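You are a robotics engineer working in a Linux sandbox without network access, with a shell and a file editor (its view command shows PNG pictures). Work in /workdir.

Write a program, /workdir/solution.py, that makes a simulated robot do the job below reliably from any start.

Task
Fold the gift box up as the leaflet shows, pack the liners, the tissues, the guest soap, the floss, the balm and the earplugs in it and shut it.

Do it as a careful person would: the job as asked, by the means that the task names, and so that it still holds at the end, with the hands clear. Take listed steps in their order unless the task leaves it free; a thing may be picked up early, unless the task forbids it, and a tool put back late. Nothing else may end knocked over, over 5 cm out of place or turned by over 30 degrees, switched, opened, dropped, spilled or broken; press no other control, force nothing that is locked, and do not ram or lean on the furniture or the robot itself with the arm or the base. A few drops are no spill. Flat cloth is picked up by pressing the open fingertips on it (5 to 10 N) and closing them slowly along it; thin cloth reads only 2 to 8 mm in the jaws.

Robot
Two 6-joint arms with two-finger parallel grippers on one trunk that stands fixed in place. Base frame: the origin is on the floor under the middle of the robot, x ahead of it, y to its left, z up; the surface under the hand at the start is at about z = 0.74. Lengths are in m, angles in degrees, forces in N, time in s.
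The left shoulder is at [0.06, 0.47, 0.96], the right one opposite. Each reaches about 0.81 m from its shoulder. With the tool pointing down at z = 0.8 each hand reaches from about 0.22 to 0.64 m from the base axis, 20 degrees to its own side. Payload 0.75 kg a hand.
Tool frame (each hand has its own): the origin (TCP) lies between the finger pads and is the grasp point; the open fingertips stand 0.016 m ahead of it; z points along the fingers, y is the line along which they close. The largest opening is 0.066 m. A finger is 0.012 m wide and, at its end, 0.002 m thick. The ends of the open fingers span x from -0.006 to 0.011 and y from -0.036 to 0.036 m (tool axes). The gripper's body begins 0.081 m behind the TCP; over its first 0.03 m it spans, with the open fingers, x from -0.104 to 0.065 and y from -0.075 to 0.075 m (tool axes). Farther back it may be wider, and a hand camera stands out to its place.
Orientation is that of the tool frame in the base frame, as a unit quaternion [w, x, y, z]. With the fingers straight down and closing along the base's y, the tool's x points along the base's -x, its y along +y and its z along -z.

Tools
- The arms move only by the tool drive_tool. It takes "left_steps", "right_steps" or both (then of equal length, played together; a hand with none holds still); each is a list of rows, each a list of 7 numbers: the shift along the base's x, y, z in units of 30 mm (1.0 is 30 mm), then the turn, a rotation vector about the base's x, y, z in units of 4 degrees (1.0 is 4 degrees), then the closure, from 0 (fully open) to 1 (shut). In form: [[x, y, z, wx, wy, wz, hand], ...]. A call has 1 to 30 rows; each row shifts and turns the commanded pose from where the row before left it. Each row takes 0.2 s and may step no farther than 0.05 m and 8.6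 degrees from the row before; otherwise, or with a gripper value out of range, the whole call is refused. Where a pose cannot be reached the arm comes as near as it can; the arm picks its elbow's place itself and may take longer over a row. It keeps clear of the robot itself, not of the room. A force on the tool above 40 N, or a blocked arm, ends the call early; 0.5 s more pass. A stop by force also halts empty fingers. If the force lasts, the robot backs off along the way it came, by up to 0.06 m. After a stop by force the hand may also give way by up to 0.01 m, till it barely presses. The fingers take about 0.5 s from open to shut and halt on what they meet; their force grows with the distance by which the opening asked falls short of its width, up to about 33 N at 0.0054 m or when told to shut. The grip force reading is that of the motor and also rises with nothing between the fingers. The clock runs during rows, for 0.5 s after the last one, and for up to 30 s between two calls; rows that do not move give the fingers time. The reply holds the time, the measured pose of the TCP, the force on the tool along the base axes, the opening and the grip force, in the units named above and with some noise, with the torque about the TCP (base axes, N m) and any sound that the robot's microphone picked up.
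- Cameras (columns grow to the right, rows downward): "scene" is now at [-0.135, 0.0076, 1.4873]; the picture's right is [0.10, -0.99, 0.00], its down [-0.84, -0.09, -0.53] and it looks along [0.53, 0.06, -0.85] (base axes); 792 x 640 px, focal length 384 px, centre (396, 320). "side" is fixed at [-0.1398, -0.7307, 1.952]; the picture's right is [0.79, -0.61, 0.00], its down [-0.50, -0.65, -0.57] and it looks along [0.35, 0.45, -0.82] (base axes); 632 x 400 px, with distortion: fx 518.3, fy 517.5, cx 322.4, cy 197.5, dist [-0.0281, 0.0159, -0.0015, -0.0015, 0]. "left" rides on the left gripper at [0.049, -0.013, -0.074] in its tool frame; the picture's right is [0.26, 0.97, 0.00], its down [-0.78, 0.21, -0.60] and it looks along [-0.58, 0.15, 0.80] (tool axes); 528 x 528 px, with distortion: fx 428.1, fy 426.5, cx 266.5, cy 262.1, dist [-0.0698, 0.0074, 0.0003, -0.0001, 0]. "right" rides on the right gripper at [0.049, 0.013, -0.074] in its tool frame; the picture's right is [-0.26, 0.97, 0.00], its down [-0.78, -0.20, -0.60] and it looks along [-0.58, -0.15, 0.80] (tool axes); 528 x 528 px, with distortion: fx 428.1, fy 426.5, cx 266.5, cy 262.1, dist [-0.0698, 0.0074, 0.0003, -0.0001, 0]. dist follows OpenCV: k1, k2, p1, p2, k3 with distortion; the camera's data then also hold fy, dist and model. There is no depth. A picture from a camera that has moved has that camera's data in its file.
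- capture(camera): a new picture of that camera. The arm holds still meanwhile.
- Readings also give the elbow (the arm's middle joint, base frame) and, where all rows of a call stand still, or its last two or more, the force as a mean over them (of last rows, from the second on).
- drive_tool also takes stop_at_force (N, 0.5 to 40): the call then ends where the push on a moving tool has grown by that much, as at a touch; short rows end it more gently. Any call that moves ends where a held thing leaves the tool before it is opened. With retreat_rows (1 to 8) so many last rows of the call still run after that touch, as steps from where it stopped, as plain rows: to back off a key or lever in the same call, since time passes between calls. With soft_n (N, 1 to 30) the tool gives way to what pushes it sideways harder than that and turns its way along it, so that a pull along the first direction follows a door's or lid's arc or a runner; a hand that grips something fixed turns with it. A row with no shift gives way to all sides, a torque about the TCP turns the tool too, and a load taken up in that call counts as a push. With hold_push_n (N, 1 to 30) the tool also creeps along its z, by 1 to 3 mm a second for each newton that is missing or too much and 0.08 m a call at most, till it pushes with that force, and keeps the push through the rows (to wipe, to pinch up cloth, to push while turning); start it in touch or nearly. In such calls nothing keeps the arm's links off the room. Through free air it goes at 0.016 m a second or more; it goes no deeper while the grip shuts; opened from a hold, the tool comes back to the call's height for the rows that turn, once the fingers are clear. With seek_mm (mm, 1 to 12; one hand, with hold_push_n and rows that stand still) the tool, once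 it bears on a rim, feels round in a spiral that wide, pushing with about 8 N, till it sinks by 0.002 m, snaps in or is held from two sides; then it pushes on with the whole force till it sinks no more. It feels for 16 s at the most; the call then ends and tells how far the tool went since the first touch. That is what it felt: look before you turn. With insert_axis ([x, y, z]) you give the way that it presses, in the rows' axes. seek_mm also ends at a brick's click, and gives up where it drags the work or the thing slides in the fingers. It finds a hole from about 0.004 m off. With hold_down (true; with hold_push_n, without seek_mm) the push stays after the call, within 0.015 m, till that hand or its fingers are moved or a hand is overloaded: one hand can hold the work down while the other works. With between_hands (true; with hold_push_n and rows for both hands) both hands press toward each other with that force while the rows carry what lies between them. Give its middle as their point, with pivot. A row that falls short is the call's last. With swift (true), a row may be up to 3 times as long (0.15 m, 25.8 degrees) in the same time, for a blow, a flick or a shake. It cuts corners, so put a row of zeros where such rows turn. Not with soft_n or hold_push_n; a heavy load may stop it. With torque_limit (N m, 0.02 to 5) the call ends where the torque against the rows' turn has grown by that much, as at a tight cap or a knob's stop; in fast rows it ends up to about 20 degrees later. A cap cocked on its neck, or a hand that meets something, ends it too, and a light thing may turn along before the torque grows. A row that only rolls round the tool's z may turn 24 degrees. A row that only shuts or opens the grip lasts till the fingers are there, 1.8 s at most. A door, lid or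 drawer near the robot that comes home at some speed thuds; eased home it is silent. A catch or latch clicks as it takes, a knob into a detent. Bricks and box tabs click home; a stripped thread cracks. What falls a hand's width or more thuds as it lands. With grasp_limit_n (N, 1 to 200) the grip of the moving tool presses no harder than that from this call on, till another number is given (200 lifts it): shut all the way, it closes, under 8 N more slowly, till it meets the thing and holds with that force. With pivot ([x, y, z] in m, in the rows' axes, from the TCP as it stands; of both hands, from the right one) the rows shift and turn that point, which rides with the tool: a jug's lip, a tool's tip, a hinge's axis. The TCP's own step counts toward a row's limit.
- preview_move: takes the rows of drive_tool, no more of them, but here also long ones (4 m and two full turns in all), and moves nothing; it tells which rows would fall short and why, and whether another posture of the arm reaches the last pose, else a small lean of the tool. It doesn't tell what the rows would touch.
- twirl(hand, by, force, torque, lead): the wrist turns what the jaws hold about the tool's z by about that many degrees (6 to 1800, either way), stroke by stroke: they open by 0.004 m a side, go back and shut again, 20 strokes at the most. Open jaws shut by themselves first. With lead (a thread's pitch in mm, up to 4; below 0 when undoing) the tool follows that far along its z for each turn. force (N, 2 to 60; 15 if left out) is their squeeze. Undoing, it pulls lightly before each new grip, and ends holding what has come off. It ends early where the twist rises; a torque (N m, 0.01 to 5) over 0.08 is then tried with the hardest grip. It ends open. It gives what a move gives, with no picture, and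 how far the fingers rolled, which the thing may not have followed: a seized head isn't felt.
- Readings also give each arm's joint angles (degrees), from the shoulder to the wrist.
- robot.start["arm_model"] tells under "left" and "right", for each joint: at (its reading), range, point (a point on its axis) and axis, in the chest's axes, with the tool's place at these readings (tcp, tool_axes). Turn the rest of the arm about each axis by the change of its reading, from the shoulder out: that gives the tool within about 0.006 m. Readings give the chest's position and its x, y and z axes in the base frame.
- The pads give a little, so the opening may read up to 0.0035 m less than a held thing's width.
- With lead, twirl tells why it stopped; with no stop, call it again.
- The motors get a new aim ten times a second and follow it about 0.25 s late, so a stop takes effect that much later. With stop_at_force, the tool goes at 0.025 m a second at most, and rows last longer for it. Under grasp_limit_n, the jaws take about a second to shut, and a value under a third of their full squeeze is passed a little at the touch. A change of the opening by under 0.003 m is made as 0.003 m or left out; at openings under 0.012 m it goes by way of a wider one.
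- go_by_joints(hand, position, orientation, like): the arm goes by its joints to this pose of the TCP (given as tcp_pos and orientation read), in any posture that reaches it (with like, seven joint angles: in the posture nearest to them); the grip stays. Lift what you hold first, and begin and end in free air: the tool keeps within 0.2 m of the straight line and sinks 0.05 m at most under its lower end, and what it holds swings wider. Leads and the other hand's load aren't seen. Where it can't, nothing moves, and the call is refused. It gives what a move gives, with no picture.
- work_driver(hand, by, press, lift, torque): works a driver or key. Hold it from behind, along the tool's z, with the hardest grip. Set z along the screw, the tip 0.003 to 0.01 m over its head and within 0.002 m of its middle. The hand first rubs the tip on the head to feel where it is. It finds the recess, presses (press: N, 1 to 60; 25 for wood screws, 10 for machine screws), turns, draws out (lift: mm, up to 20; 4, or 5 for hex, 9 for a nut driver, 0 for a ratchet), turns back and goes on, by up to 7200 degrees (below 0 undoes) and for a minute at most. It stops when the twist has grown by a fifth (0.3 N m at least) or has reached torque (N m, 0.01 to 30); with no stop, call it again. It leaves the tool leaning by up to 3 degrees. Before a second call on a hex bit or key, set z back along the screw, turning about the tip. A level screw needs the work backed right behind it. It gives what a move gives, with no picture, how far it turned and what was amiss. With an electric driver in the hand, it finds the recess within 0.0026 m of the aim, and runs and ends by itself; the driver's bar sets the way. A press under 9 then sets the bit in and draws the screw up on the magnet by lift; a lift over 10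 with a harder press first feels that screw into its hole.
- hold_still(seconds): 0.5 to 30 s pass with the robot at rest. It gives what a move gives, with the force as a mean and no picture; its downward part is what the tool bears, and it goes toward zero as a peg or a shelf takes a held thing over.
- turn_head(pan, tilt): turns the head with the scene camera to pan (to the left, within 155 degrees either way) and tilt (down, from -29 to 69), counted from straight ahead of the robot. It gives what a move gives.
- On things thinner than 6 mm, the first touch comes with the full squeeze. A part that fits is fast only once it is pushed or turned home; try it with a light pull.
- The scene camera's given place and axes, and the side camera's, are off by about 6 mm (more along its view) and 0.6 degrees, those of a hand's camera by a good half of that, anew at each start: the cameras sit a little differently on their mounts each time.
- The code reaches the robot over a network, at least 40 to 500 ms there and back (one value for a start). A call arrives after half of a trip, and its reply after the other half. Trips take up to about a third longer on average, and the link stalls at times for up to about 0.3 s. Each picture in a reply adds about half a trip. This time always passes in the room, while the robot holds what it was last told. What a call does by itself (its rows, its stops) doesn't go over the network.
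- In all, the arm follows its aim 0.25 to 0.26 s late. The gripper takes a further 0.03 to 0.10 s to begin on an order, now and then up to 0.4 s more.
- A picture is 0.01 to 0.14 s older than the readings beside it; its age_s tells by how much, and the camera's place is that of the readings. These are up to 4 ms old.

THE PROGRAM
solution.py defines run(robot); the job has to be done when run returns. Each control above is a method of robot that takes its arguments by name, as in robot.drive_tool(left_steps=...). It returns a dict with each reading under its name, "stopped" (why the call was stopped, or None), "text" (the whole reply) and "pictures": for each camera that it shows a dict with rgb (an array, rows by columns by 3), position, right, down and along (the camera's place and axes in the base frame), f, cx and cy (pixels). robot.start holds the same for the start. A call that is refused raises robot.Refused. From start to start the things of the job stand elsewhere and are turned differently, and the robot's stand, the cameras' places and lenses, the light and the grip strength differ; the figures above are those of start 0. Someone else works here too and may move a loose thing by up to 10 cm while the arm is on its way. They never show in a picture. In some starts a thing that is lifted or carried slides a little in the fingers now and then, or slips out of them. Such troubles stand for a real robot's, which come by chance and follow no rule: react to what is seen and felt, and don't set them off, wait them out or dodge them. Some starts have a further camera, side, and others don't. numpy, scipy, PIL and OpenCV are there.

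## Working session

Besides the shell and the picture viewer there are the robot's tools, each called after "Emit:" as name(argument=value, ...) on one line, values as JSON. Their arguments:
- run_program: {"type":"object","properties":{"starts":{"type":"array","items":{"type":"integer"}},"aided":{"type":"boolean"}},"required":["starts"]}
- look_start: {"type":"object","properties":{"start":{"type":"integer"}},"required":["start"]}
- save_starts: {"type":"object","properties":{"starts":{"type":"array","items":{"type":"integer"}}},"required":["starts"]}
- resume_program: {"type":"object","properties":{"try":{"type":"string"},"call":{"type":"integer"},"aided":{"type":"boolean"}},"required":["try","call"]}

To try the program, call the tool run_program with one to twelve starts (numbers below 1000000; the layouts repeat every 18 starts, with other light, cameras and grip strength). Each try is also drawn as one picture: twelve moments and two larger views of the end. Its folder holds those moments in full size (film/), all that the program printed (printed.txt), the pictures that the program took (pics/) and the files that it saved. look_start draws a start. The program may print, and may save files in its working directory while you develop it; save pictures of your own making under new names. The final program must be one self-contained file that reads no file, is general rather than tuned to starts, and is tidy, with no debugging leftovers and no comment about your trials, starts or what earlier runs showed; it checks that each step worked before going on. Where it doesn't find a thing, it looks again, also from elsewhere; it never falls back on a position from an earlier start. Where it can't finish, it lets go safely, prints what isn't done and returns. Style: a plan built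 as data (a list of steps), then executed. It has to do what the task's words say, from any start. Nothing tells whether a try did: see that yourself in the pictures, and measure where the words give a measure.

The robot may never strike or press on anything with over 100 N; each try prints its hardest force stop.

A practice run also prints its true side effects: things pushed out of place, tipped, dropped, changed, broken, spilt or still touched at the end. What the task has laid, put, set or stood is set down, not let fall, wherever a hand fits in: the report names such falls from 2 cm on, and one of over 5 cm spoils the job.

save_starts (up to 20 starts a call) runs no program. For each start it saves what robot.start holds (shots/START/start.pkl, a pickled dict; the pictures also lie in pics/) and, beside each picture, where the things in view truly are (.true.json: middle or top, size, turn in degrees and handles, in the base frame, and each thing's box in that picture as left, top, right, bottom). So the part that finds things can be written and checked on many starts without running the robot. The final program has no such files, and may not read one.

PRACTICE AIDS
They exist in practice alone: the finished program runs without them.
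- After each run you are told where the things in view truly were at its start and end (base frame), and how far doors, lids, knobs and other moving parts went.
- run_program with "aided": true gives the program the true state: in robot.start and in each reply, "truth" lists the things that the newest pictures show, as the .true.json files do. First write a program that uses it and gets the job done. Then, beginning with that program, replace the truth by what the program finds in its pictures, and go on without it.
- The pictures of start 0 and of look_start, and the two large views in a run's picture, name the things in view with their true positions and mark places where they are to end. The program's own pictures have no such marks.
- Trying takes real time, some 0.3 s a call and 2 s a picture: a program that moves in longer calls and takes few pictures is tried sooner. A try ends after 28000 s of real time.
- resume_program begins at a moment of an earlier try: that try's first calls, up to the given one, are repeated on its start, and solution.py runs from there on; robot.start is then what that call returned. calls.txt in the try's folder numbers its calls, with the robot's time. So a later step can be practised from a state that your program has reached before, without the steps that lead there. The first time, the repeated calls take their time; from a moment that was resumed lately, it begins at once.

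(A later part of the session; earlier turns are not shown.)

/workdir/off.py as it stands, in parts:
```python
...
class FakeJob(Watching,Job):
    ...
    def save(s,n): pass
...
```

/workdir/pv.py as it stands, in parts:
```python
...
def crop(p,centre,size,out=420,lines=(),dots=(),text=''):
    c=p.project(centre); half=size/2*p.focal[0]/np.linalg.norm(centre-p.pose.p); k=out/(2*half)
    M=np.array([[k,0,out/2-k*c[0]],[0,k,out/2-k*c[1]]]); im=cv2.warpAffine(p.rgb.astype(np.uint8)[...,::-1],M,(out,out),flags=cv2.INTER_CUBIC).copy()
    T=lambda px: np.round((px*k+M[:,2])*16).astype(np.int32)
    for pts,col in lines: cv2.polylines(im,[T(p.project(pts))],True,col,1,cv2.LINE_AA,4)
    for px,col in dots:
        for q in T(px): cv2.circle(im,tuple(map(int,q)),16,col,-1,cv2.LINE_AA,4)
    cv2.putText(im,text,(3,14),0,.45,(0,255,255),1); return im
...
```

View /workdir/v/a.png

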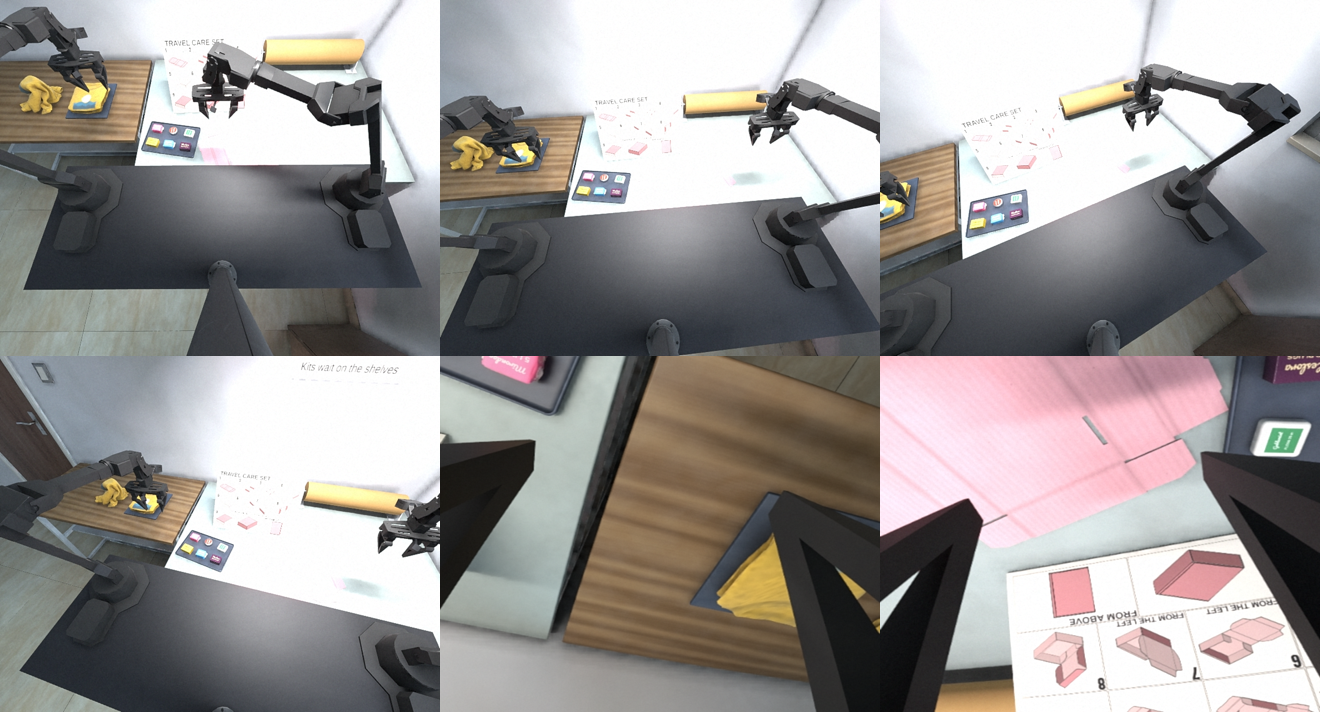

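Emit:
save_starts(starts=[100,101,102,103,104,105,106,107,108,109,110,111,112,113,114,115,116,117,118,119])

```text
shots/100: start.pkl, pics/000_scene.true.json, pics/000_right.true.json, pics/000_left.true.json, pics/000_side.true.json
shots/101: start.pkl, pics/000_scene.true.json, pics/000_right.true.json, pics/000_left.true.json, pics/000_side.true.json
shots/102: start.pkl, pics/000_scene.true.json, pics/000_right.true.json, pics/000_left.true.json, pics/000_side.true.json
shots/103: start.pkl, pics/000_scene.true.json, pics/000_right.true.json, pics/000_left.true.json, pics/000_side.true.json
shots/104: start.pkl, pics/000_scene.true.json, pics/000_right.true.json, pics/000_left.true.json, pics/000_side.true.json
shots/105: start.pkl, pics/000_scene.true.json, pics/000_right.true.json, pics/000_left.true.json, pics/000_side.true.json
shots/106: start.pkl, pics/000_scene.true.json, pics/000_right.true.json, pics/000_left.true.json, pics/000_side.true.json
shots/107: start.pkl, pics/000_scene.true.json, pics/000_right.true.json, pics/000_left.true.json, pics/000_side.true.json
shots/108: start.pkl, pics/000_scene.true.json, pics/000_right.true.json, pics/000_left.true.json, pics/000_side.true.json
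shots/109: start.pkl, pics/000_scene.true.json, pics/000_right.true.json, pics/000_left.true.json, pics/000_side.true.json
shots/110: start.pkl, pics/000_scene.true.json, pics/000_right.true.json, pics/000_left.true.json, pics/000_side.true.json
shots/111: start.pkl, pics/000_scene.true.json, pics/000_right.true.json, pics/000_left.true.json, pics/000_side.true.json
shots/112: start.pkl, pics/000_scene.true.json, pics/000_right.true.json, pics/000_left.true.json, pics/000_side.true.json
shots/113: start.pkl, pics/000_scene.true.json, pics/000_right.true.json, pics/000_left.true.json, pics/000_side.true.json
shots/114: start.pkl, pics/000_scene.true.json, pics/000_right.true.json, pics/000_left.true.json, pics/000_side.true.json
shots/115: start.pkl, pics/000_scene.true.json, pics/000_right.true.json, pics/000_left.true.json, pics/000_side.true.json
shots/116: start.pkl, pics/000_scene.true.json, pics/000_right.true.json, pics/000_left.true.json, pics/000_side.true.json
shots/117: start.pkl, pics/000_scene.true.json, pics/000_right.true.json, pics/000_left.true.json, pics/000_side.true.json
shots/118: start.pkl, pics/000_scene.true.json, pics/000_right.true.json, pics/000_left.true.json, pics/000_side.true.json
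shots/119: start.pkl, pics/000_scene.true.json, pics/000_right.true.json, pics/000_left.true.json, pics/000_side.true.json
```

Emit:
save_starts(starts=[120,121,122,123,124,125,126,127,128,129,130,131,132,133,134,135,136,137,138,22])

```text
shots/120: start.pkl, pics/000_scene.true.json, pics/000_right.true.json, pics/000_left.true.json, pics/000_side.true.json
shots/121: start.pkl, pics/000_scene.true.json, pics/000_right.true.json, pics/000_left.true.json, pics/000_side.true.json
shots/122: start.pkl, pics/000_scene.true.json, pics/000_right.true.json, pics/000_left.true.json, pics/000_side.true.json
shots/123: start.pkl, pics/000_scene.true.json, pics/000_right.true.json, pics/000_left.true.json, pics/000_side.true.json
shots/124: start.pkl, pics/000_scene.true.json, pics/000_right.true.json, pics/000_left.true.json, pics/000_side.true.json
shots/125: start.pkl, pics/000_scene.true.json, pics/000_right.true.json, pics/000_left.true.json, pics/000_side.true.json
shots/126: start.pkl, pics/000_scene.true.json, pics/000_right.true.json, pics/000_left.true.json, pics/000_side.true.json
shots/127: start.pkl, pics/000_scene.true.json, pics/000_right.true.json, pics/000_left.true.json, pics/000_side.true.json
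shots/128: start.pkl, pics/000_scene.true.json, pics/000_right.true.json, pics/000_left.true.json, pics/000_side.true.json
shots/129: start.pkl, pics/000_scene.true.json, pics/000_right.true.json, pics/000_left.true.json, pics/000_side.true.json
shots/130: start.pkl, pics/000_scene.true.json, pics/000_right.true.json, pics/000_left.true.json, pics/000_side.true.json
shots/131: start.pkl, pics/000_scene.true.json, pics/000_right.true.json, pics/000_left.true.json, pics/000_side.true.json
shots/132: start.pkl, pics/000_scene.true.json, pics/000_right.true.json, pics/000_left.true.json, pics/000_side.true.json
shots/133: start.pkl, pics/000_scene.true.json, pics/000_right.true.json, pics/000_left.true.json, pics/000_side.true.json
shots/134: start.pkl, pics/000_scene.true.json, pics/000_right.true.json, pics/000_left.true.json, pics/000_side.true.json
shots/135: start.pkl, pics/000_scene.true.json, pics/000_right.true.json, pics/000_left.true.json, pics/000_side.true.json
shots/136: start.pkl, pics/000_scene.true.json, pics/000_right.true.json, pics/000_left.true.json, pics/000_side.true.json
shots/137: start.pkl, pics/000_scene.true.json, pics/000_right.true.json, pics/000_left.true.json, pics/000_side.true.json
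shots/138: start.pkl, pics/000_scene.true.json, pics/000_right.true.json, pics/000_left.true.json, pics/000_side.true.json
shots/22: start.pkl, pics/000_scene.true.json, pics/000_right.true.json, pics/000_left.true.json, pics/000_side.true.json
```

```bash
cd /workdir && python3 - <<'EOF'
from PIL import Image
import numpy as np, glob, os, re
def st(f):
    if not os.path.exists(f): return '      -      '
    a=np.array(Image.open(f).convert('RGB')).astype(float); return '%3.0f %3.0f %.2f'%(a.mean(), np.percentile(a.max(2),90), (a.min(2)>250).mean())
seen=set()
for d in sorted(glob.glob('shots/*'),key=lambda d:int(d.split('/')[1])):
    if int(d.split('/')[1])>17: print(d.split('/')[1], *[st(f'{d}/pics/000_{c}.png') for c in('scene','left','right','side')],sep=' | ')
print('runs')
for d in sorted(glob.glob('runs/1[01]*')):
    n=int(d.split('start')[1])
    if n in seen or not os.path.exists(d+'/pics/000_left.png'): continue
    seen.add(n); print(d, *[st(f'{d}/pics/000_{c}.png') for c in('scene','left','right','side')],sep=' | ')
EOF
```

```text
22 | 139 255 0.18 | 106 191 0.00 | 178 255 0.16 | 124 234 0.00
100 |  85 207 0.01 | 134 247 0.00 | 139 227 0.00 | 122 222 0.00
101 |  96 159 0.00 | 128 223 0.00 | 128 206 0.00 |  88 153 0.00
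102 | 117 205 0.00 | 120 220 0.00 | 152 235 0.00 | 129 243 0.00
103 |  89 177 0.00 | 103 205 0.00 | 142 225 0.00 | 117 210 0.00
104 | 111 219 0.00 | 125 237 0.00 | 167 255 0.00 | 122 231 0.00
105 | 102 173 0.00 |  91 177 0.00 | 139 225 0.00 | 107 177 0.00
106 |  74 162 0.00 | 101 172 0.00 | 134 222 0.00 |  94 172 0.00
107 | 112 191 0.00 | 113 200 0.00 | 155 252 0.00 | 133 218 0.00
108 |  94 160 0.00 | 107 194 0.00 | 136 218 0.00 | 110 194 0.00
109 | 109 197 0.00 | 187 255 0.30 | 154 233 0.00 | 129 207 0.00
110 |  94 193 0.00 | 118 236 0.00 | 146 234 0.00 | 117 223 0.00
111 | 116 216 0.01 | 129 218 0.00 | 151 226 0.00 | 122 217 0.00
112 |  90 162 0.00 |  97 211 0.00 | 152 226 0.00 | 109 183 0.00
113 |  90 192 0.00 |  77 143 0.00 | 122 206 0.00 |  99 173 0.00
114 |  91 174 0.00 |  87 167 0.00 | 142 222 0.00 | 109 206 0.00
115 |  87 165 0.00 |  99 205 0.00 | 134 219 0.00 | 110 201 0.00
116 | 118 226 0.00 | 125 238 0.00 | 148 235 0.00 | 142 241 0.00
117 |  93 178 0.00 | 122 220 0.00 | 149 239 0.00 |  92 165 0.00
118 | 107 175 0.00 | 128 220 0.00 | 149 225 0.00 | 118 225 0.00
119 | 120 219 0.00 | 147 255 0.09 | 181 255 0.11 | 124 214 0.00
120 | 100 159 0.00 | 101 193 0.00 | 119 183 0.00 | 109 203 0.00
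121 | 101 189 0.00 | 111 224 0.00 | 153 255 0.00 | 111 229 0.00
122 |  87 179 0.00 | 116 222 0.00 | 155 254 0.00 | 136 253 0.03
123 | 100 197 0.00 |  95 183 0.00 | 124 224 0.00 | 109 190 0.00
124 |  88 136 0.00 |  85 151 0.00 | 116 191 0.00 |  82 154 0.00
125 | 106 210 0.00 | 117 231 0.02 | 154 245 0.00 | 128 230 0.00
126 | 119 199 0.00 | 116 206 0.00 | 124 190 0.00 | 101 181 0.00
127 | 115 194 0.00 |  92 162 0.00 | 154 246 0.00 |  99 188 0.00
128 |  74 151 0.00 | 104 212 0.00 | 152 255 0.00 | 118 223 0.00
129 |  76 131 0.00 | 101 172 0.00 |  90 150 0.00 |  91 158 0.00
130 |  86 176 0.00 |  99 181 0.00 | 139 215 0.00 | 106 193 0.00
131 |  82 127 0.00 |  93 166 0.00 | 112 183 0.00 | 100 194 0.02
132 | 107 194 0.00 |  86 148 0.00 | 152 254 0.00 | 114 223 0.00
133 | 113 219 0.00 | 143 249 0.00 | 157 254 0.00 | 132 242 0.00
134 |  77 158 0.00 | 117 227 0.00 | 139 217 0.00 | 100 182 0.00
135 | 121 240 0.03 | 106 209 0.00 | 136 225 0.00 | 132 229 0.00
136 | 134 221 0.01 | 139 230 0.00 | 153 242 0.00 | 136 232 0.00
137 | 103 178 0.00 | 108 213 0.00 | 135 221 0.00 | 101 182 0.00
138 | 119 194 0.00 | 101 199 0.00 | 139 210 0.00 | 135 239 0.00
runs
runs/102_start0 |  96 188 0.00 | 115 222 0.00 | 149 232 0.00 | 125 209 0.00
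runs/102_start1 |  99 181 0.00 | 111 192 0.00 | 134 219 0.00 |  96 170 0.00
runs/102_start2 |  84 147 0.00 |  94 190 0.00 | 135 221 0.00 |  93 187 0.00
runs/102_start3 |  95 160 0.00 |  86 174 0.00 | 132 216 0.00 | 110 208 0.00
runs/102_start4 |  98 197 0.00 |  86 163 0.00 |  95 146 0.00 |  94 170 0.00
runs/103_start5 | 105 190 0.00 | 101 186 0.00 | 162 247 0.00 | 117 221 0.01
runs/104_start26 |  91 163 0.00 |  92 190 0.00 | 124 214 0.00 | 106 175 0.00
runs/104_start35 | 100 183 0.00 |  74 147 0.00 | 160 247 0.00 | 181 255 0.50
runs/104_start41 |  90 156 0.00 | 109 194 0.00 | 125 193 0.00 | 118 206 0.00
runs/104_start45 |  89 155 0.00 |  94 180 0.00 | 149 253 0.00 |  89 166 0.00
runs/105_start38 | 101 183 0.00 |  96 196 0.00 | 131 213 0.00 | 108 216 0.00
runs/114_start18 | 103 214 0.01 | 114 216 0.00 | 159 250 0.00 | 139 248 0.03
runs/114_start21 | 106 178 0.00 | 122 221 0.00 | 136 223 0.00 | 117 221 0.00
runs/114_start24 |  85 169 0.00 |  98 214 0.00 | 134 227 0.00 | 101 172 0.00
runs/114_start29 |  89 152 0.00 |  88 181 0.00 | 137 217 0.00 | 100 200 0.00
runs/117_start19 |  94 144 0.00 |  94 167 0.00 | 115 196 0.00 |  98 178 0.00
runs/117_start22 | 139 255 0.18 | 106 191 0.00 | 178 255 0.16 | 124 234 0.00
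runs/117_start25 | 102 191 0.00 | 105 211 0.00 | 143 235 0.00 | 122 210 0.00
runs/117_start28 |  77 144 0.00 |  85 161 0.00 | 125 208 0.00 |  94 178 0.00
```

```bash
cd /workdir && python3 - <<'EOF'
from PIL import Image, ImageDraw
fs=['109_left','109_right','119_left','119_right','22_right','104_right','135_scene','136_scene','111_scene','116_scene','129_right','131_scene']
W=Image.new('RGB',(1400,930))
for i,f in enumerate(fs):
    n,c=f.split('_'); m=Image.open(f'shots/{n}/pics/000_{c}.png').convert('RGB')
    if c=='scene': m=m.crop((200,60,620,400))
    m=m.resize((350,310)); ImageDraw.Draw(m).text((4,4),f,fill=(0,200,0)); W.paste(m,(i%4*350,i//4*310))
W.save('v/a.png')
EOF
cat src/dd_fit.py; sed -n 150,220p src/d_sight.py
```

```text
# ------------------------------------------------ seeing the half-folded box

NAMES = list(PANELS)
Outline = namedtuple('Outline', 'panel parent point along outward')
Fit = namedtuple('Fit', 'box share support')


def make_outline(pitch=7 * MM):
    """Points along all cut edges (their parent is -1) and creases of the blank."""
    contours = {name: (panel[3][:, :2] / MM).astype(np.float32) for name, panel in PANELS.items()}
    loops = [(name, panel[3]) for name, panel in PANELS.items()] + [('floor', np.c_[slot, np.full(4, CARD / 2)][::-1]) for slot in SLOTS]
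    rows = []
    for number, (name, loop) in enumerate(loops):
        sense = np.sign(cv2.contourArea((loop[:, :2] / MM).astype(np.float32), True)) * (1 if number < len(PANELS) else -1)
        for a, b in zip(loop, np.roll(loop, -1, 0)):
            outward, count = sense * np.cross(unit(b - a), UP), round(np.linalg.norm(b - a) / pitch)
            for k in range(count):
                point = a + (b - a) * (k + 0.5) / count
                beside = [other for other in NAMES if other != name and number < len(PANELS)
                          and cv2.pointPolygonTest(contours[other], tuple((point / MM + 0.4 * outward)[:2]), False) > 0]
                if not beside or PANELS[name][0] in beside:
                    rows.append((NAMES.index(name), NAMES.index(beside[0]) if beside else -1, point, unit(b - a), outward))
    return Outline(*map(np.array, zip(*rows)))


def panel_bounds():
    """Each panel's convex hull as eight half planes."""
    bounds = np.zeros((len(PANELS), 8, 3))
    for k, panel in enumerate(PANELS.values()):
        planes = ConvexHull(panel[3][:, :2]).equations
        bounds[k] = planes[np.arange(8) % len(planes)]
    return bounds


def lineage(name):
    return [name] + lineage(PANELS[name][0]) if name else []


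OUTLINE, BOUNDS = make_outline(), panel_bounds()
MOVES = np.array([[joint in lineage(name) for name in NAMES] for joint in NAMES])   # which panels each crease moves


class Edges:
    """The edges of a box at which a picture should show the card's colour ending."""

    def __init__(self, box, picture, panels=None):
        frames = list(box.frames().values())
        R, p = np.array([frame.R for frame in frames]), np.array([frame.p for frame in frames])
        chosen = np.ones(len(NAMES), bool) if panels is None else panels
        panel, parent, *flat = (field[chosen[OUTLINE.panel]] for field in OUTLINE)
        points, along, outward = (np.einsum('nij,nj->ni', R[panel], vector) for vector in flat)
        points += p[panel]
        ray, normal, cut = unit(points - picture.pose.p), R[panel, :, 2], parent < 0
        side = np.cross(along, ray)
        length, side = np.linalg.norm(side, axis=1), unit(side)
        width = np.sum(side * outward, 1)
        side *= np.sign(width)[:, None]
        beyond = np.sum(side * np.einsum('nij,nj->ni', R[parent], flat[2]), 1)
        points += np.where(cut[:, None], -np.sign(np.sum(normal * ray, 1))[:, None] * normal, 1.2 * side) * CARD / 2
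        pixels = picture.project(points)
        good = np.where(cut, np.abs(width) > 0.14, beyond < -0.02) & (length > 0.3) & picture.shows(pixels, 5)
        good &= (sample(picture.blind, pixels, 0) == 0) & ((panel > 0) | (box.folds['front'] < 60) | (np.abs(flat[0][:, 1] - 0.0705) > 0.004))
        good &= points[:, 0] + ray[:, 0] * (DECK_TOP - points[:, 2]) / ray[:, 2] > DECK_FRONT + 5 * MM
        good[good] = ~self.hidden(R, p, picture.pose.p, points[good], panel[good], parent[good])
        self.picture, self.panel, self.points, self.pixels, self.weight = picture, panel[good], points[good], pixels[good], length[good]
        tangent = unit(picture.project(self.points + along[good] * MM) - self.pixels)[:, ::-1] * [-1, 1]
        self.across = tangent * np.sign(np.sum(tangent * (picture.project(self.points + side[good] * MM) - self.pixels), 1))[:, None]

    @staticmethod
    def hidden(R, p, eye, points, panel, parent):
        """Which edges lie behind other panels, or are creases that lie before them."""
        eyes = np.einsum('kji,kj->ki', R, eye - p)[:, None]
        rays = (points - eye) @ R
        share = (CARD / 2 - eyes[..., 2]) / (rays[..., 2] + 1e-12)
        hits = eyes[..., :2] + share[..., None] * rays[..., :2]
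        inside = (hits @ BOUNDS[..., :2].transpose(0, 2, 1) + BOUNDS[:, None, :, 2]).max(2) < 1.5 * MM
        others = (np.arange(len(R))[:, None] != panel) & (np.arange(len(R))[:, None] != parent)
        before = (1 - share) * np.linalg.norm(rays, axis=2) > 2.5 * MM
        return np.any(inside & others & (share > 0) & (before | (parent >= 0)), 0)

    def support(self):
        """How well each edge shows, from 1 down to below 0."""
        offsets = np.arange(-3, 3.1) * (1.0 if self.picture.arm else 0.7)
        values = sample(self.picture.red, self.pixels[:, None] + self.across[:, None] * offsets[None, :, None])
        fall = np.clip((values[:, :-2] - values[:, 2:]) / 9, 0, 1) * [0.6, 0.9, 1.0, 0.9, 0.6]
        return self.weight * (fall.max(1, initial=0) - 0.4 - 0.5 * (values[:, :3].max(1, initial=0) < 9))


def panel_scores(box, pictures, panels=None):
    views = [Edges(box, picture, panels) for picture in pictures]
    return sum(np.bincount(view.panel, view.support(), len(NAMES)) for view in views)


def search_place(box, pictures, panels, reach, swing):
    """The box moved to where the card's colour best fills its outline."""
    for cell, notch in ((reach / 8, swing / 5), (reach / 32, swing / 15)):
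        steps = np.arange(-8, 9) * cell
        shifts = np.stack(np.meshgrid(steps, steps, 0), -1).reshape(-1, 1, 3)
        yaws = np.arange(-5, 6) * notch
        scores = np.zeros((len(yaws), len(shifts))) - 0.1 * np.linalg.norm(shifts[:, 0], axis=1) / 0.01
        for picture in pictures:
            edges = Edges(box, picture, panels)
            scale = np.linalg.norm(box.pose.p - picture.pose.p) / picture.focal[0]
            soft = gaussian_filter(np.where(picture.blind, 0.5, picture.red > 9), 0.6 * cell / scale)
            points, across = edges.points[::3], edges.across[::3] * max(0.8 * cell, 4 * MM) / scale
            for i, yaw in enumerate(yaws):
                pixels = picture.project(about(box.pose.p, UP, yaw)(points) + shifts)
                scores[i] += np.sum((sample(soft, pixels - across, 0) - sample(soft, pixels + across, 0)) * picture.shows(pixels), 1)
        i, k = np.unravel_index(scores.argmax(), scores.shape)
        box = Box(about(box.pose.p, UP, yaws[i]).shifted(shifts[k, 0]) @ box.pose, box.folds)
    return box


def refine_box(box, pictures, reaches, spreads, panels=None):
    """Fits the box's place, its creases within their spreads, and a slight turn of each camera to the edges."""
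    count = 3 + len(NAMES)
    first = np.r_[box.pose.p[:2] / MM, yaw_of(box.pose), list(box.folds.values()), np.zeros(2 * len(pictures))]
    spread = np.r_[30, 30, 10, spreads, np.repeat([0.25 if picture.arm else 0.12 for picture in pictures], 2)]
    state = first.copy()
    for reach in reaches:
        frames = box.frames()
        origins = np.array([box.pose.p] + [frames[name](PANELS[name][1]) for name in NAMES[1:]])
        axes = np.radians([UP] + [frames[name].R @ PANELS[name][2] for name in NAMES[1:]])
        normal, pull = np.diag(spread ** -2.0), (first - state) / spread ** 2
        for k, picture in enumerate(pictures):
            own = slice(count + 2 * k, count + 2 * k + 2)
            picture.pose = picture.believed @ Pose(R=from_vector([*state[own], 0]))
            edges, pixels = Edges(box, picture, panels), reach * (1.0 if picture.arm else 0.5)
            found, peak = find_steps(picture.red, edges.pixels, edges.across, max(pixels, 1.5), picture.blind)
            miss = np.sum((found - edges.pixels) * edges.across, 1)
            slope = np.stack([np.sum((picture.project(edges.points + step) - edges.pixels) * edges.across, 1) for step in np.eye(3) * MM], 1) / MM
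            turns = np.einsum('nkj,nj->nk', np.cross(axes, edges.points[:, None] - origins), slope) * MOVES.T[edges.panel]
            J = np.zeros((len(miss), len(state)))
            J[:, :2], J[:, 2], J[:, 4:count] = slope[:, :2] * MM, turns[:, 0], turns[:, 1:]
            J[:, own] = -np.radians(np.cross(edges.points - picture.pose.p, slope) @ picture.pose.R[:, :2])
            weight = 0.2 * edges.weight * np.clip(peak / 5 - 0.4, 0, 1) / (1 + (miss / max(0.7, pixels / 2.5)) ** 2)
            normal, pull = normal + J.T @ (J * weight[:, None]), pull + J.T @ (weight * miss)
        state += np.linalg.solve(normal, pull)
        box = Box(on_table(state[0] * MM, state[1] * MM, state[2]), dict(zip(NAMES, state[3:count])))
    return box


def scan_folds(box, pictures, ranges):
    """Tries each uncertain crease all through its range, from the floor outward, and keeps the likeliest shapes."""
    shapes, waiting = [box], np.array([name in ranges for name in NAMES])
    for k in np.flatnonzero(waiting):
        name, waiting[k] = NAMES[k], False
        loose = MOVES[waiting].any(0)
        crease, frames = Crease(box, name), box.frames()
        radius = max(np.linalg.norm(np.cross(frames[other](PANELS[other][3]) - crease.origin, crease.axis), axis=1).max()
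                     for other, moved in zip(NAMES, MOVES[k]) if moved)
        low, likely, high = ranges[name]
        angles = span(low, high, np.degrees(3 * MM / radius))

        def merit(shape, panels=None):
            scores = panel_scores(shape, pictures, panels)
            return np.where(loose, np.maximum(scores, 0), scores).sum() - 0.06 * abs(shape.folds[name] - likely)

        peaks = []
        for shape in shapes:
            merits = np.array([merit(shape.changed({name: angle}), MOVES[k]) for angle in angles])
            tops = np.flatnonzero(merits >= maximum_filter1d(merits, 3))
            peaks += [shape.changed({name: angles[i]}) for i in tops[np.argsort(-merits[tops])[:3]]]
        merits = np.array([merit(shape) for shape in peaks])
        margin = 40 if (MOVES[k] & loose).any() else 3
        shapes = [peaks[i] for i in np.argsort(-merits)[:4] if merits[i] > merits.max() - margin]
    return shapes[0]


def covered(box, picture):
    """The share of the card's colour on the table, this side of the leaflet, that the box accounts for."""
    masks = np.zeros((2, picture.height, picture.width), np.uint8)
    around = [[x, box.pose.p[1] + y, TABLE] for x, y in ((0.2, -0.35), (0.54, -0.35), (0.54, 0.1), (0.2, 0.1))]
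    cv2.fillPoly(masks[0], [picture.project(around).astype(np.int32)], 1)
    for name, frame in box.frames().items():
        cv2.fillPoly(masks[1], [picture.project(frame(PANELS[name][3])).astype(np.int32)], 1)
    card = picture.card_masks()[0] & (masks[0] > 0)
    return cv2.dilate(masks[1], np.ones((7, 7), np.uint8))[card].sum() / (card.sum() + 1)


def fit_box(box, pictures, ranges, reach=0.04, swing=10):
    """The box as the pictures show it, of which the scene camera's is the first, with how well they bear it out."""
    for picture in pictures:
        picture.pose = picture.believed
    box = box.changed({name: likely for name, (_, likely, _) in ranges.items()})
    doubtful = MOVES[[name in ranges and np.ptp(ranges[name]) > 30 for name in NAMES]].any(0)
    known = ~doubtful if np.sum(~doubtful[OUTLINE.panel]) > 150 else None
    spreads = np.array([6.0 if name in ranges else 0.4 for name in NAMES])
    box = search_place(box, pictures, known, reach, swing)
    box = refine_box(box, pictures, (8, 6, 4, 3), spreads / 2, known)
    box = scan_folds(box, pictures, ranges)
    box = refine_box(box, pictures, (4, 3, 3, 2, 2), spreads)
    support = np.concatenate([Edges(box, picture).support() for picture in pictures])
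    whole = covered(box, pictures[0])
    return Fit(box, whole * np.sum(support > 0) / max(len(support), 40 * len(pictures)), whole * support.sum())


def make_out(box, pictures, expected, fast):
    """Fits the box as it is expected to be or, failing that, as it was, or anywhere and anyhow. Some creases are fast."""
    folds = {name: angle for name, angle in box.folds.items() if name not in ('floor', *fast)}
    ranges = {name: (angle - 12, angle, angle + 12) for name, angle in folds.items() if abs(angle) > 3} | expected
    unchanged = ranges | {name: (min(low, box.folds[name]), box.folds[name], high) for name, (low, _, high) in expected.items()}
    anyhow = {name: (-20 if 'ear' in name or name == 'flap' else 0, angle, 125) for name, angle in folds.items()}
    fits = []
    for guess, enough in (((ranges,), 0.88), ((unchanged,), 0.84), ((ranges, 0.17, 35), 0.8), ((anyhow, 0.17, 35), 0)):
        fits.append(fit_box(box, pictures, *guess))
        best = max(fits, key=lambda fit: fit.support)
        if best.share > enough:
            break
    return best
    for s in (1, -1):
        far, near = np.array([-2.16, s * 33.14, 16.6]), np.array([7.36, s * 33.1, 16.4])
        outer = np.array([7.36, s * 36.96, 16.4])
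        far_edge, outer_edge = np.array([-0.371, s * 0.105, -1]), np.array([0.201, s * 0.433, -1])
        points += [far + far_edge * t for t in np.linspace(3, 30, 10)]
        points += [far + (near - far) * t for t in np.linspace(0.15, 0.85, 8)]
        points += [outer + outer_edge * t for t in np.linspace(3, 14, 8)]
        directions += [s * far_edge] * 10 + [s * (far - near)] * 8 + [-s * outer_edge] * 8
    return np.array(points) * MM, unit(directions) * MM


def match_fingers(arm, pictures):
    """Finds the open fingers, the only thing that is dark in all of a hand's pictures."""
    picture, brightest = pictures[0], np.max([p.bright for p in pictures], 0)
    points, directions = finger_edges()
    darkness = -np.minimum(brightest, 0.6 * np.percentile(brightest, 70))
    errors = arm.errors.copy()

    def outline(errors):
        pixels = picture.project(points, arm.mount(errors))
        along = unit(picture.project(points + 0.1 * directions, arm.mount(errors)) - pixels)
        return pixels, np.c_[-along[:, 1], along[:, 0]]

    shifts = np.stack(np.meshgrid(*[np.arange(-12, 12.1, 1.0)] * 3), -1).reshape(-1, 3)
    errors[9:12] = 0
    across = outline(errors)[1]
    tried = picture.project(points[None] - shifts[:, None] * MM, arm.mount(errors))
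    errors[9:12] = shifts[np.argmax((sample(darkness, tried - 4 * across) - sample(darkness, tried + 4 * across)).sum(1))]
    for reach in (7, 4, 3):
        pixels, across = outline(errors)
        found, peak = find_steps(darkness, pixels, across, reach)
        good = picture.shows(pixels) & (peak > 10)
        matches = points[good], found[good], across[good]

        def misses(shift):
            return np.r_[edge_misses(picture, arm.mount(np.r_[errors[:9], shift]), matches), 0.05 * shift]

        errors[9:12] = least_squares(misses, errors[9:12], loss='cauchy', f_scale=max(0.5, reach / 4)).x
    return matches


ERROR_SPREAD = np.array([1.2, 0.7, 0.8, 3.5, 2.0, 2.5, 0.25, 0.25, 0.25, 4.0, 4.0, 4.0, 3.0, 3.0, 2.0, 0.3, 0.3])


def calibrate(arms, views, blank, fingers):
    """Fits the arms' errors and the blank's pose to all matched hand pictures. Gives that pose."""
    first = np.array([blank.p[0] / MM, blank.p[1] / MM, yaw_of(blank)])
    bent = [picture.joints + FLEX * picture.arm.loads(picture.joints) for picture, _ in views]

    def view_misses(x):
        back = on_table(x[0] * MM, x[1] * MM, x[2]).inverse()
        errors = dict(zip(arms, x[3:].reshape(len(arms), -1)))
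        ends = {arm: (back @ arm.base(errors[arm]), arm.mount(errors[arm])) for arm in arms}
        for (picture, matches), q in zip(views, bent):
            base, mount = ends[picture.arm]
            yield edge_misses(picture, base @ picture.arm.forward(q + errors[picture.arm][:6]) @ mount, matches)

    def misses(x):
        parts = [miss * min(1.0, np.sqrt(40 / len(miss))) for miss in view_misses(x)] + [(x[:3] - first) / [30, 30, 6]]
        for arm, errors in zip(arms, x[3:].reshape(len(arms), -1)):
            parts.append(errors / ERROR_SPREAD)
            if arm in fingers:
                picture, matches = fingers[arm]
                parts.append(0.7 * edge_misses(picture, arm.mount(errors), matches))
        return np.concatenate(parts)

    x = least_squares(misses, np.r_[first, np.concatenate([arm.errors for arm in arms])], loss='soft_l1', max_nfev=20).x
    for arm, errors in zip(arms, x[3:].reshape(len(arms), -1)):
        arm.errors = errors
    return on_table(x[0] * MM, x[1] * MM, x[2])
```

View /workdir/v/a.png

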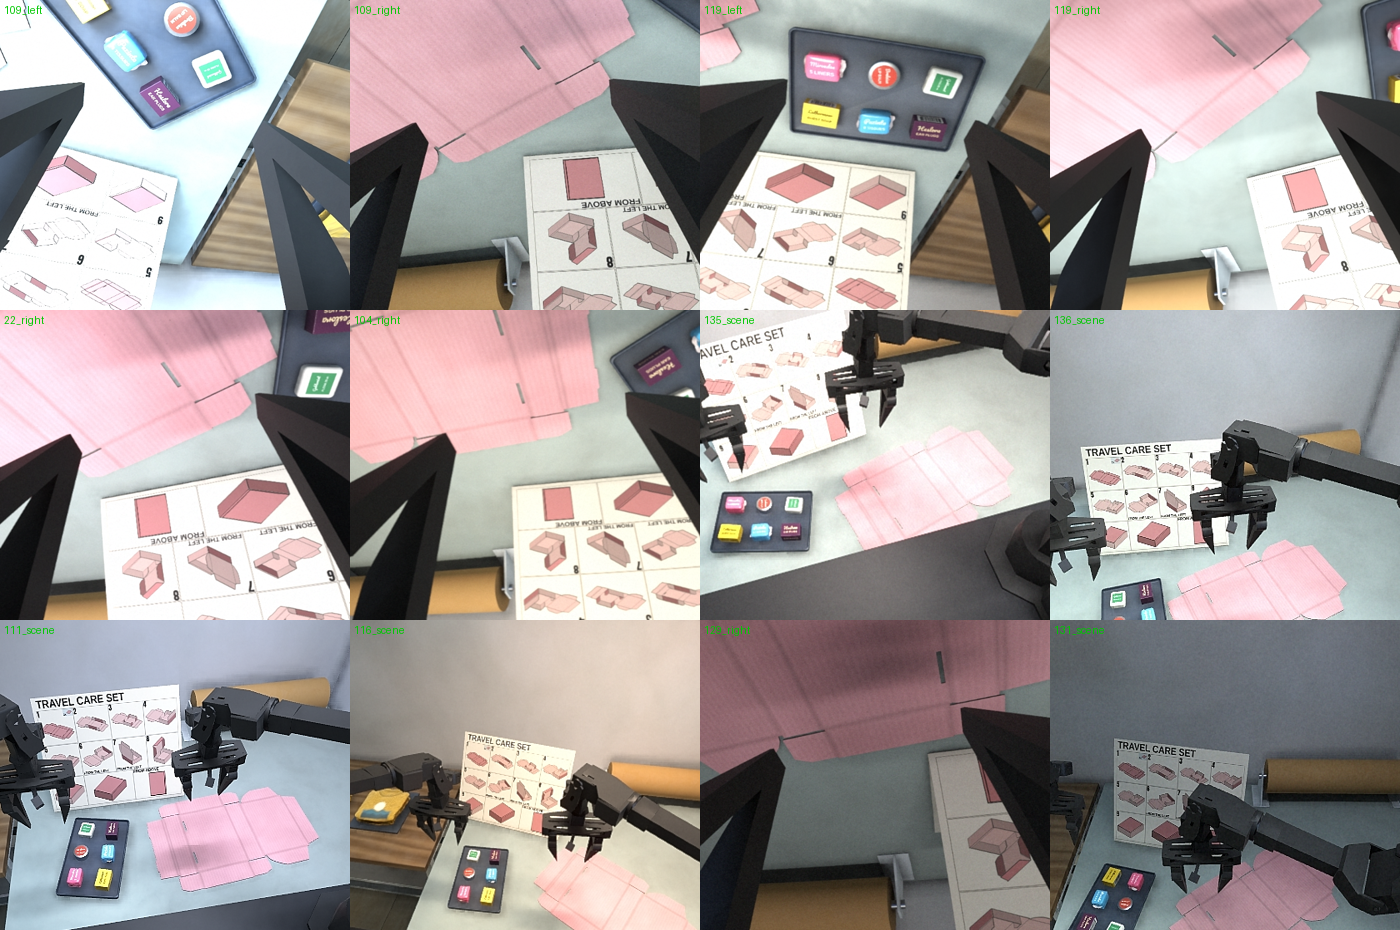

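```bash
cd /workdir && for r in 111_start41 112_start41 113_start41; do echo "## $r"; grep -v '^$' runs/$r/log.txt | tail -7 | cut -c1-200; done; grep -n -B1 -A22 "^def survey_aims" src/e_hands.py; grep -n "FLAT_EDGES" src/c_box.py; grep -n -A14 "^def flat_edges\|^def make_flat" src/c_box.py | head -40
```

```text
## 111_start41
  ~r3/7 #416 e[1 0 3] F[ 6 16 -2] g42/42 box [1 8] 0 lid 85 flap 100 wing- 92 tips [ 0 27 72] [ 0 64 53]
  ~r4/7 #418 e[0 0 0] F[ 4 12 -3] g51/51 box [ 1 16] 0 lid 87 flap 91 wing- 92 tips [-1 19 65] [-1 69 60]
  ~r5/7 #420 e[0 0 0] F[ 4 11 -4] g51/52 box [ 1 16] 0 lid 90 flap 90 wing- 92 tips [-2 20 60] [-2 71 65]
  ~r6/7 #422 e[0 0 1] F[ 4 11 -3] g54/53 box [ 1 16] 0 lid 93 flap 88 wing- 92 tips [-1 20 54] [-2 73 64]
  ~r7/7 #424 e[0 0 1] F[ 3 10 -3] g54/53 box [ 1 16] 0 lid 93 flap 87 wing- 92 tips [-1 20 55] [-2 72 64]
  see #430 t1162 q0.83 5s 319,-90,-0  back 86 lid 96 flap 76(86!) be+ 82 wing+ 92 be- 82 wing- 92
  ~end #431 e[-1 -1  0] F[-8 -1 -3] g66/66 box [ 2 -2] 0 lid 94 flap 86 wing- 92 tips [  98 -287  237] [  46 -327  240]
## 112_start41
  ~r6/6 #395 e[1 1 1] F[ -4 -10   0] g26/25 box [ 1 -4] 0 back 90 lid 30 flap 131 wing+ 92 wing- 92 tips [  1 -19 152] [  1   7 153]
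  ~r3/3 #397 e[1 1 1] F[ -5 -12   1] g26/25 box [ 1 -3] 0 lid 42 flap 130 wing+ 92 wing- 92 tips [  1  -1 139] [  1  25 135]
  ~r5/5 #399 e[1 0 3] F[ -4 -14   2] g26/25 box [ 1 -3] 0 lid 60 flap 130 wing+ 92 wing- 92 tips [  0  24 112] [  0  47 100]
  ~r5/5 #401 e[0 0 3] F[ -5 -20   4] g26/25 box [ 0 -5] 0 lid 79 flap 129 wing- 92 tips [ 0 38 76] [ 0 55 57]
  ~r7/7 #403 e[ 0 -1  0] F[ 4 10 -2] g54/53 box [ 1 15] 0 lid 92 flap 89 wing- 92 tips [ 0 20 54] [ 0 74 63]
  see #409 t1150 q0.91 319,-91,0  back 87 lid 91 flap 84(88!) side+ 100 wing+ 92 be- 83 wing- 92
  ~end #410 e[-1  0  0] F[-8 -1 -2] g66/66 box [ 2 -2] 0 lid 91 flap 88 wing- 92 tips [  95 -285  237] [  42 -325  240]
## 113_start41
  ~r6/6 #401 e[0 0 3] F[ -6 -20   4] g26/25 box [ 0 -6] 0 lid 79 flap 124 wing- 92 tips [ 0 40 76] [ 0 57 57]
  ~r6/6 #403 e[2 0 3] F[ 6 16 -2] g43/42 box [1 8] 0 lid 84 flap 99 wing- 92 tips [ 0 27 72] [ 0 65 53]
  ~r7/7 #405 e[ 2  2 10] F[1 7 7] g52/53 box [ 2 19] 0 lid 86 flap 94 wing- 92 tips [-1 20 63] [-1 71 73]
  ~r10/10 #407 e[ 2  2 10] F[1 7 6] g51/53 box [ 4 22] 0 lid 86 flap 94 wing- 92 tips [-2 18 63] [-3 68 73]
  ~r10/10 #409 e[2 1 9] F[1 6 6] g52/53 box [ 5 25] -1 lid 85 flap 94 wing- 92 tips [-3 14 63] [-4 65 72]
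  see #415 t1160 q0.92 324,-84,-0  back 89 lid 84 flap 88(92!) wing+ 88(92!) be- 80 wing- 96(92!)
  ~end #416 e[ 1  0 -1] F[-6 -3 -3] g66/66 box [1 0] 0 lid 84 flap 92 wing+ 92 wing- 92 tips [  99 -293  236] [  46 -333  239]
90-
91:def survey_aims(arm, blank, pictures, count=7):
92-    """Well-spread postures from which a hand's camera sees the flat blank, till there are pictures enough."""
93-    chance = np.random.default_rng(1)
94-    for _ in range(20000):
95-        R = from_vector(np.r_[chance.uniform(-40, 40, 2), 0]) @ rot_z(chance.uniform(-90, 90) - arm.side * 30) @ DOWN
96-        camera = Pose(R=R) @ arm.mount()
97-        target = blank([chance.uniform(-0.07, 0.07), chance.uniform(0.05, 0.13), 0])
98-        aim = Aim(Pose(target - camera.R[:, 2] * (chance.uniform(0.2, 0.33) if len(pictures) > 1 else 0.34) - camera.p, R), OPENING)
99-        tcp, wrist, q = aim.pose.p, aim.backed(WRIST_TO_TCP).pose.p, arm.inverse(aim.pose)
100-        easy = q[2] > 35 and abs(q[3]) < 70 and 25 < q[4] < 112 and abs(q[5]) < 130
101-        free = tcp[2] > TABLE + 0.09 and 0.28 < tcp[0] < 0.47 and 0.27 < wrist[0] < 0.5
102-        if camera.R[2, 2] < -0.65 and easy and free and arm.reaches(aim.pose) and deck_clearance(hand_points(aim)) > 0.035:
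103-            yield aim
104-        if len(pictures) >= count:
105-            return
115:FLAT_EDGES = flat_edges()
98:def flat_edges():
99-    """Points along the flat blank's cut edges, with their outward normals."""
100-    mask, corner = flat_mask(0.5 * MM)
101-    points, normals = [], []
102-    for outline in [panel[3][:, :2] for panel in PANELS.values()] + SLOTS:
103-        for a, b in zip(outline, np.roll(outline, -1, 0)):
104-            length = np.linalg.norm(b - a)
105-            normal = unit([b[1] - a[1], a[0] - b[0]])
106-            for along in np.arange(3 * MM, length - 2.9 * MM, 5 * MM):
107-                point = a + unit(b - a) * along
108-                column, row = np.round((point + 5 * MM * normal - corner) / (0.5 * MM)).astype(int)
109-                if not mask[row, column] or any(outline is slot for slot in SLOTS):
110-                    points.append([*point, CARD])
111-                    normals.append([*normal, 0])
112-    return np.array(points), np.array(normals)
```

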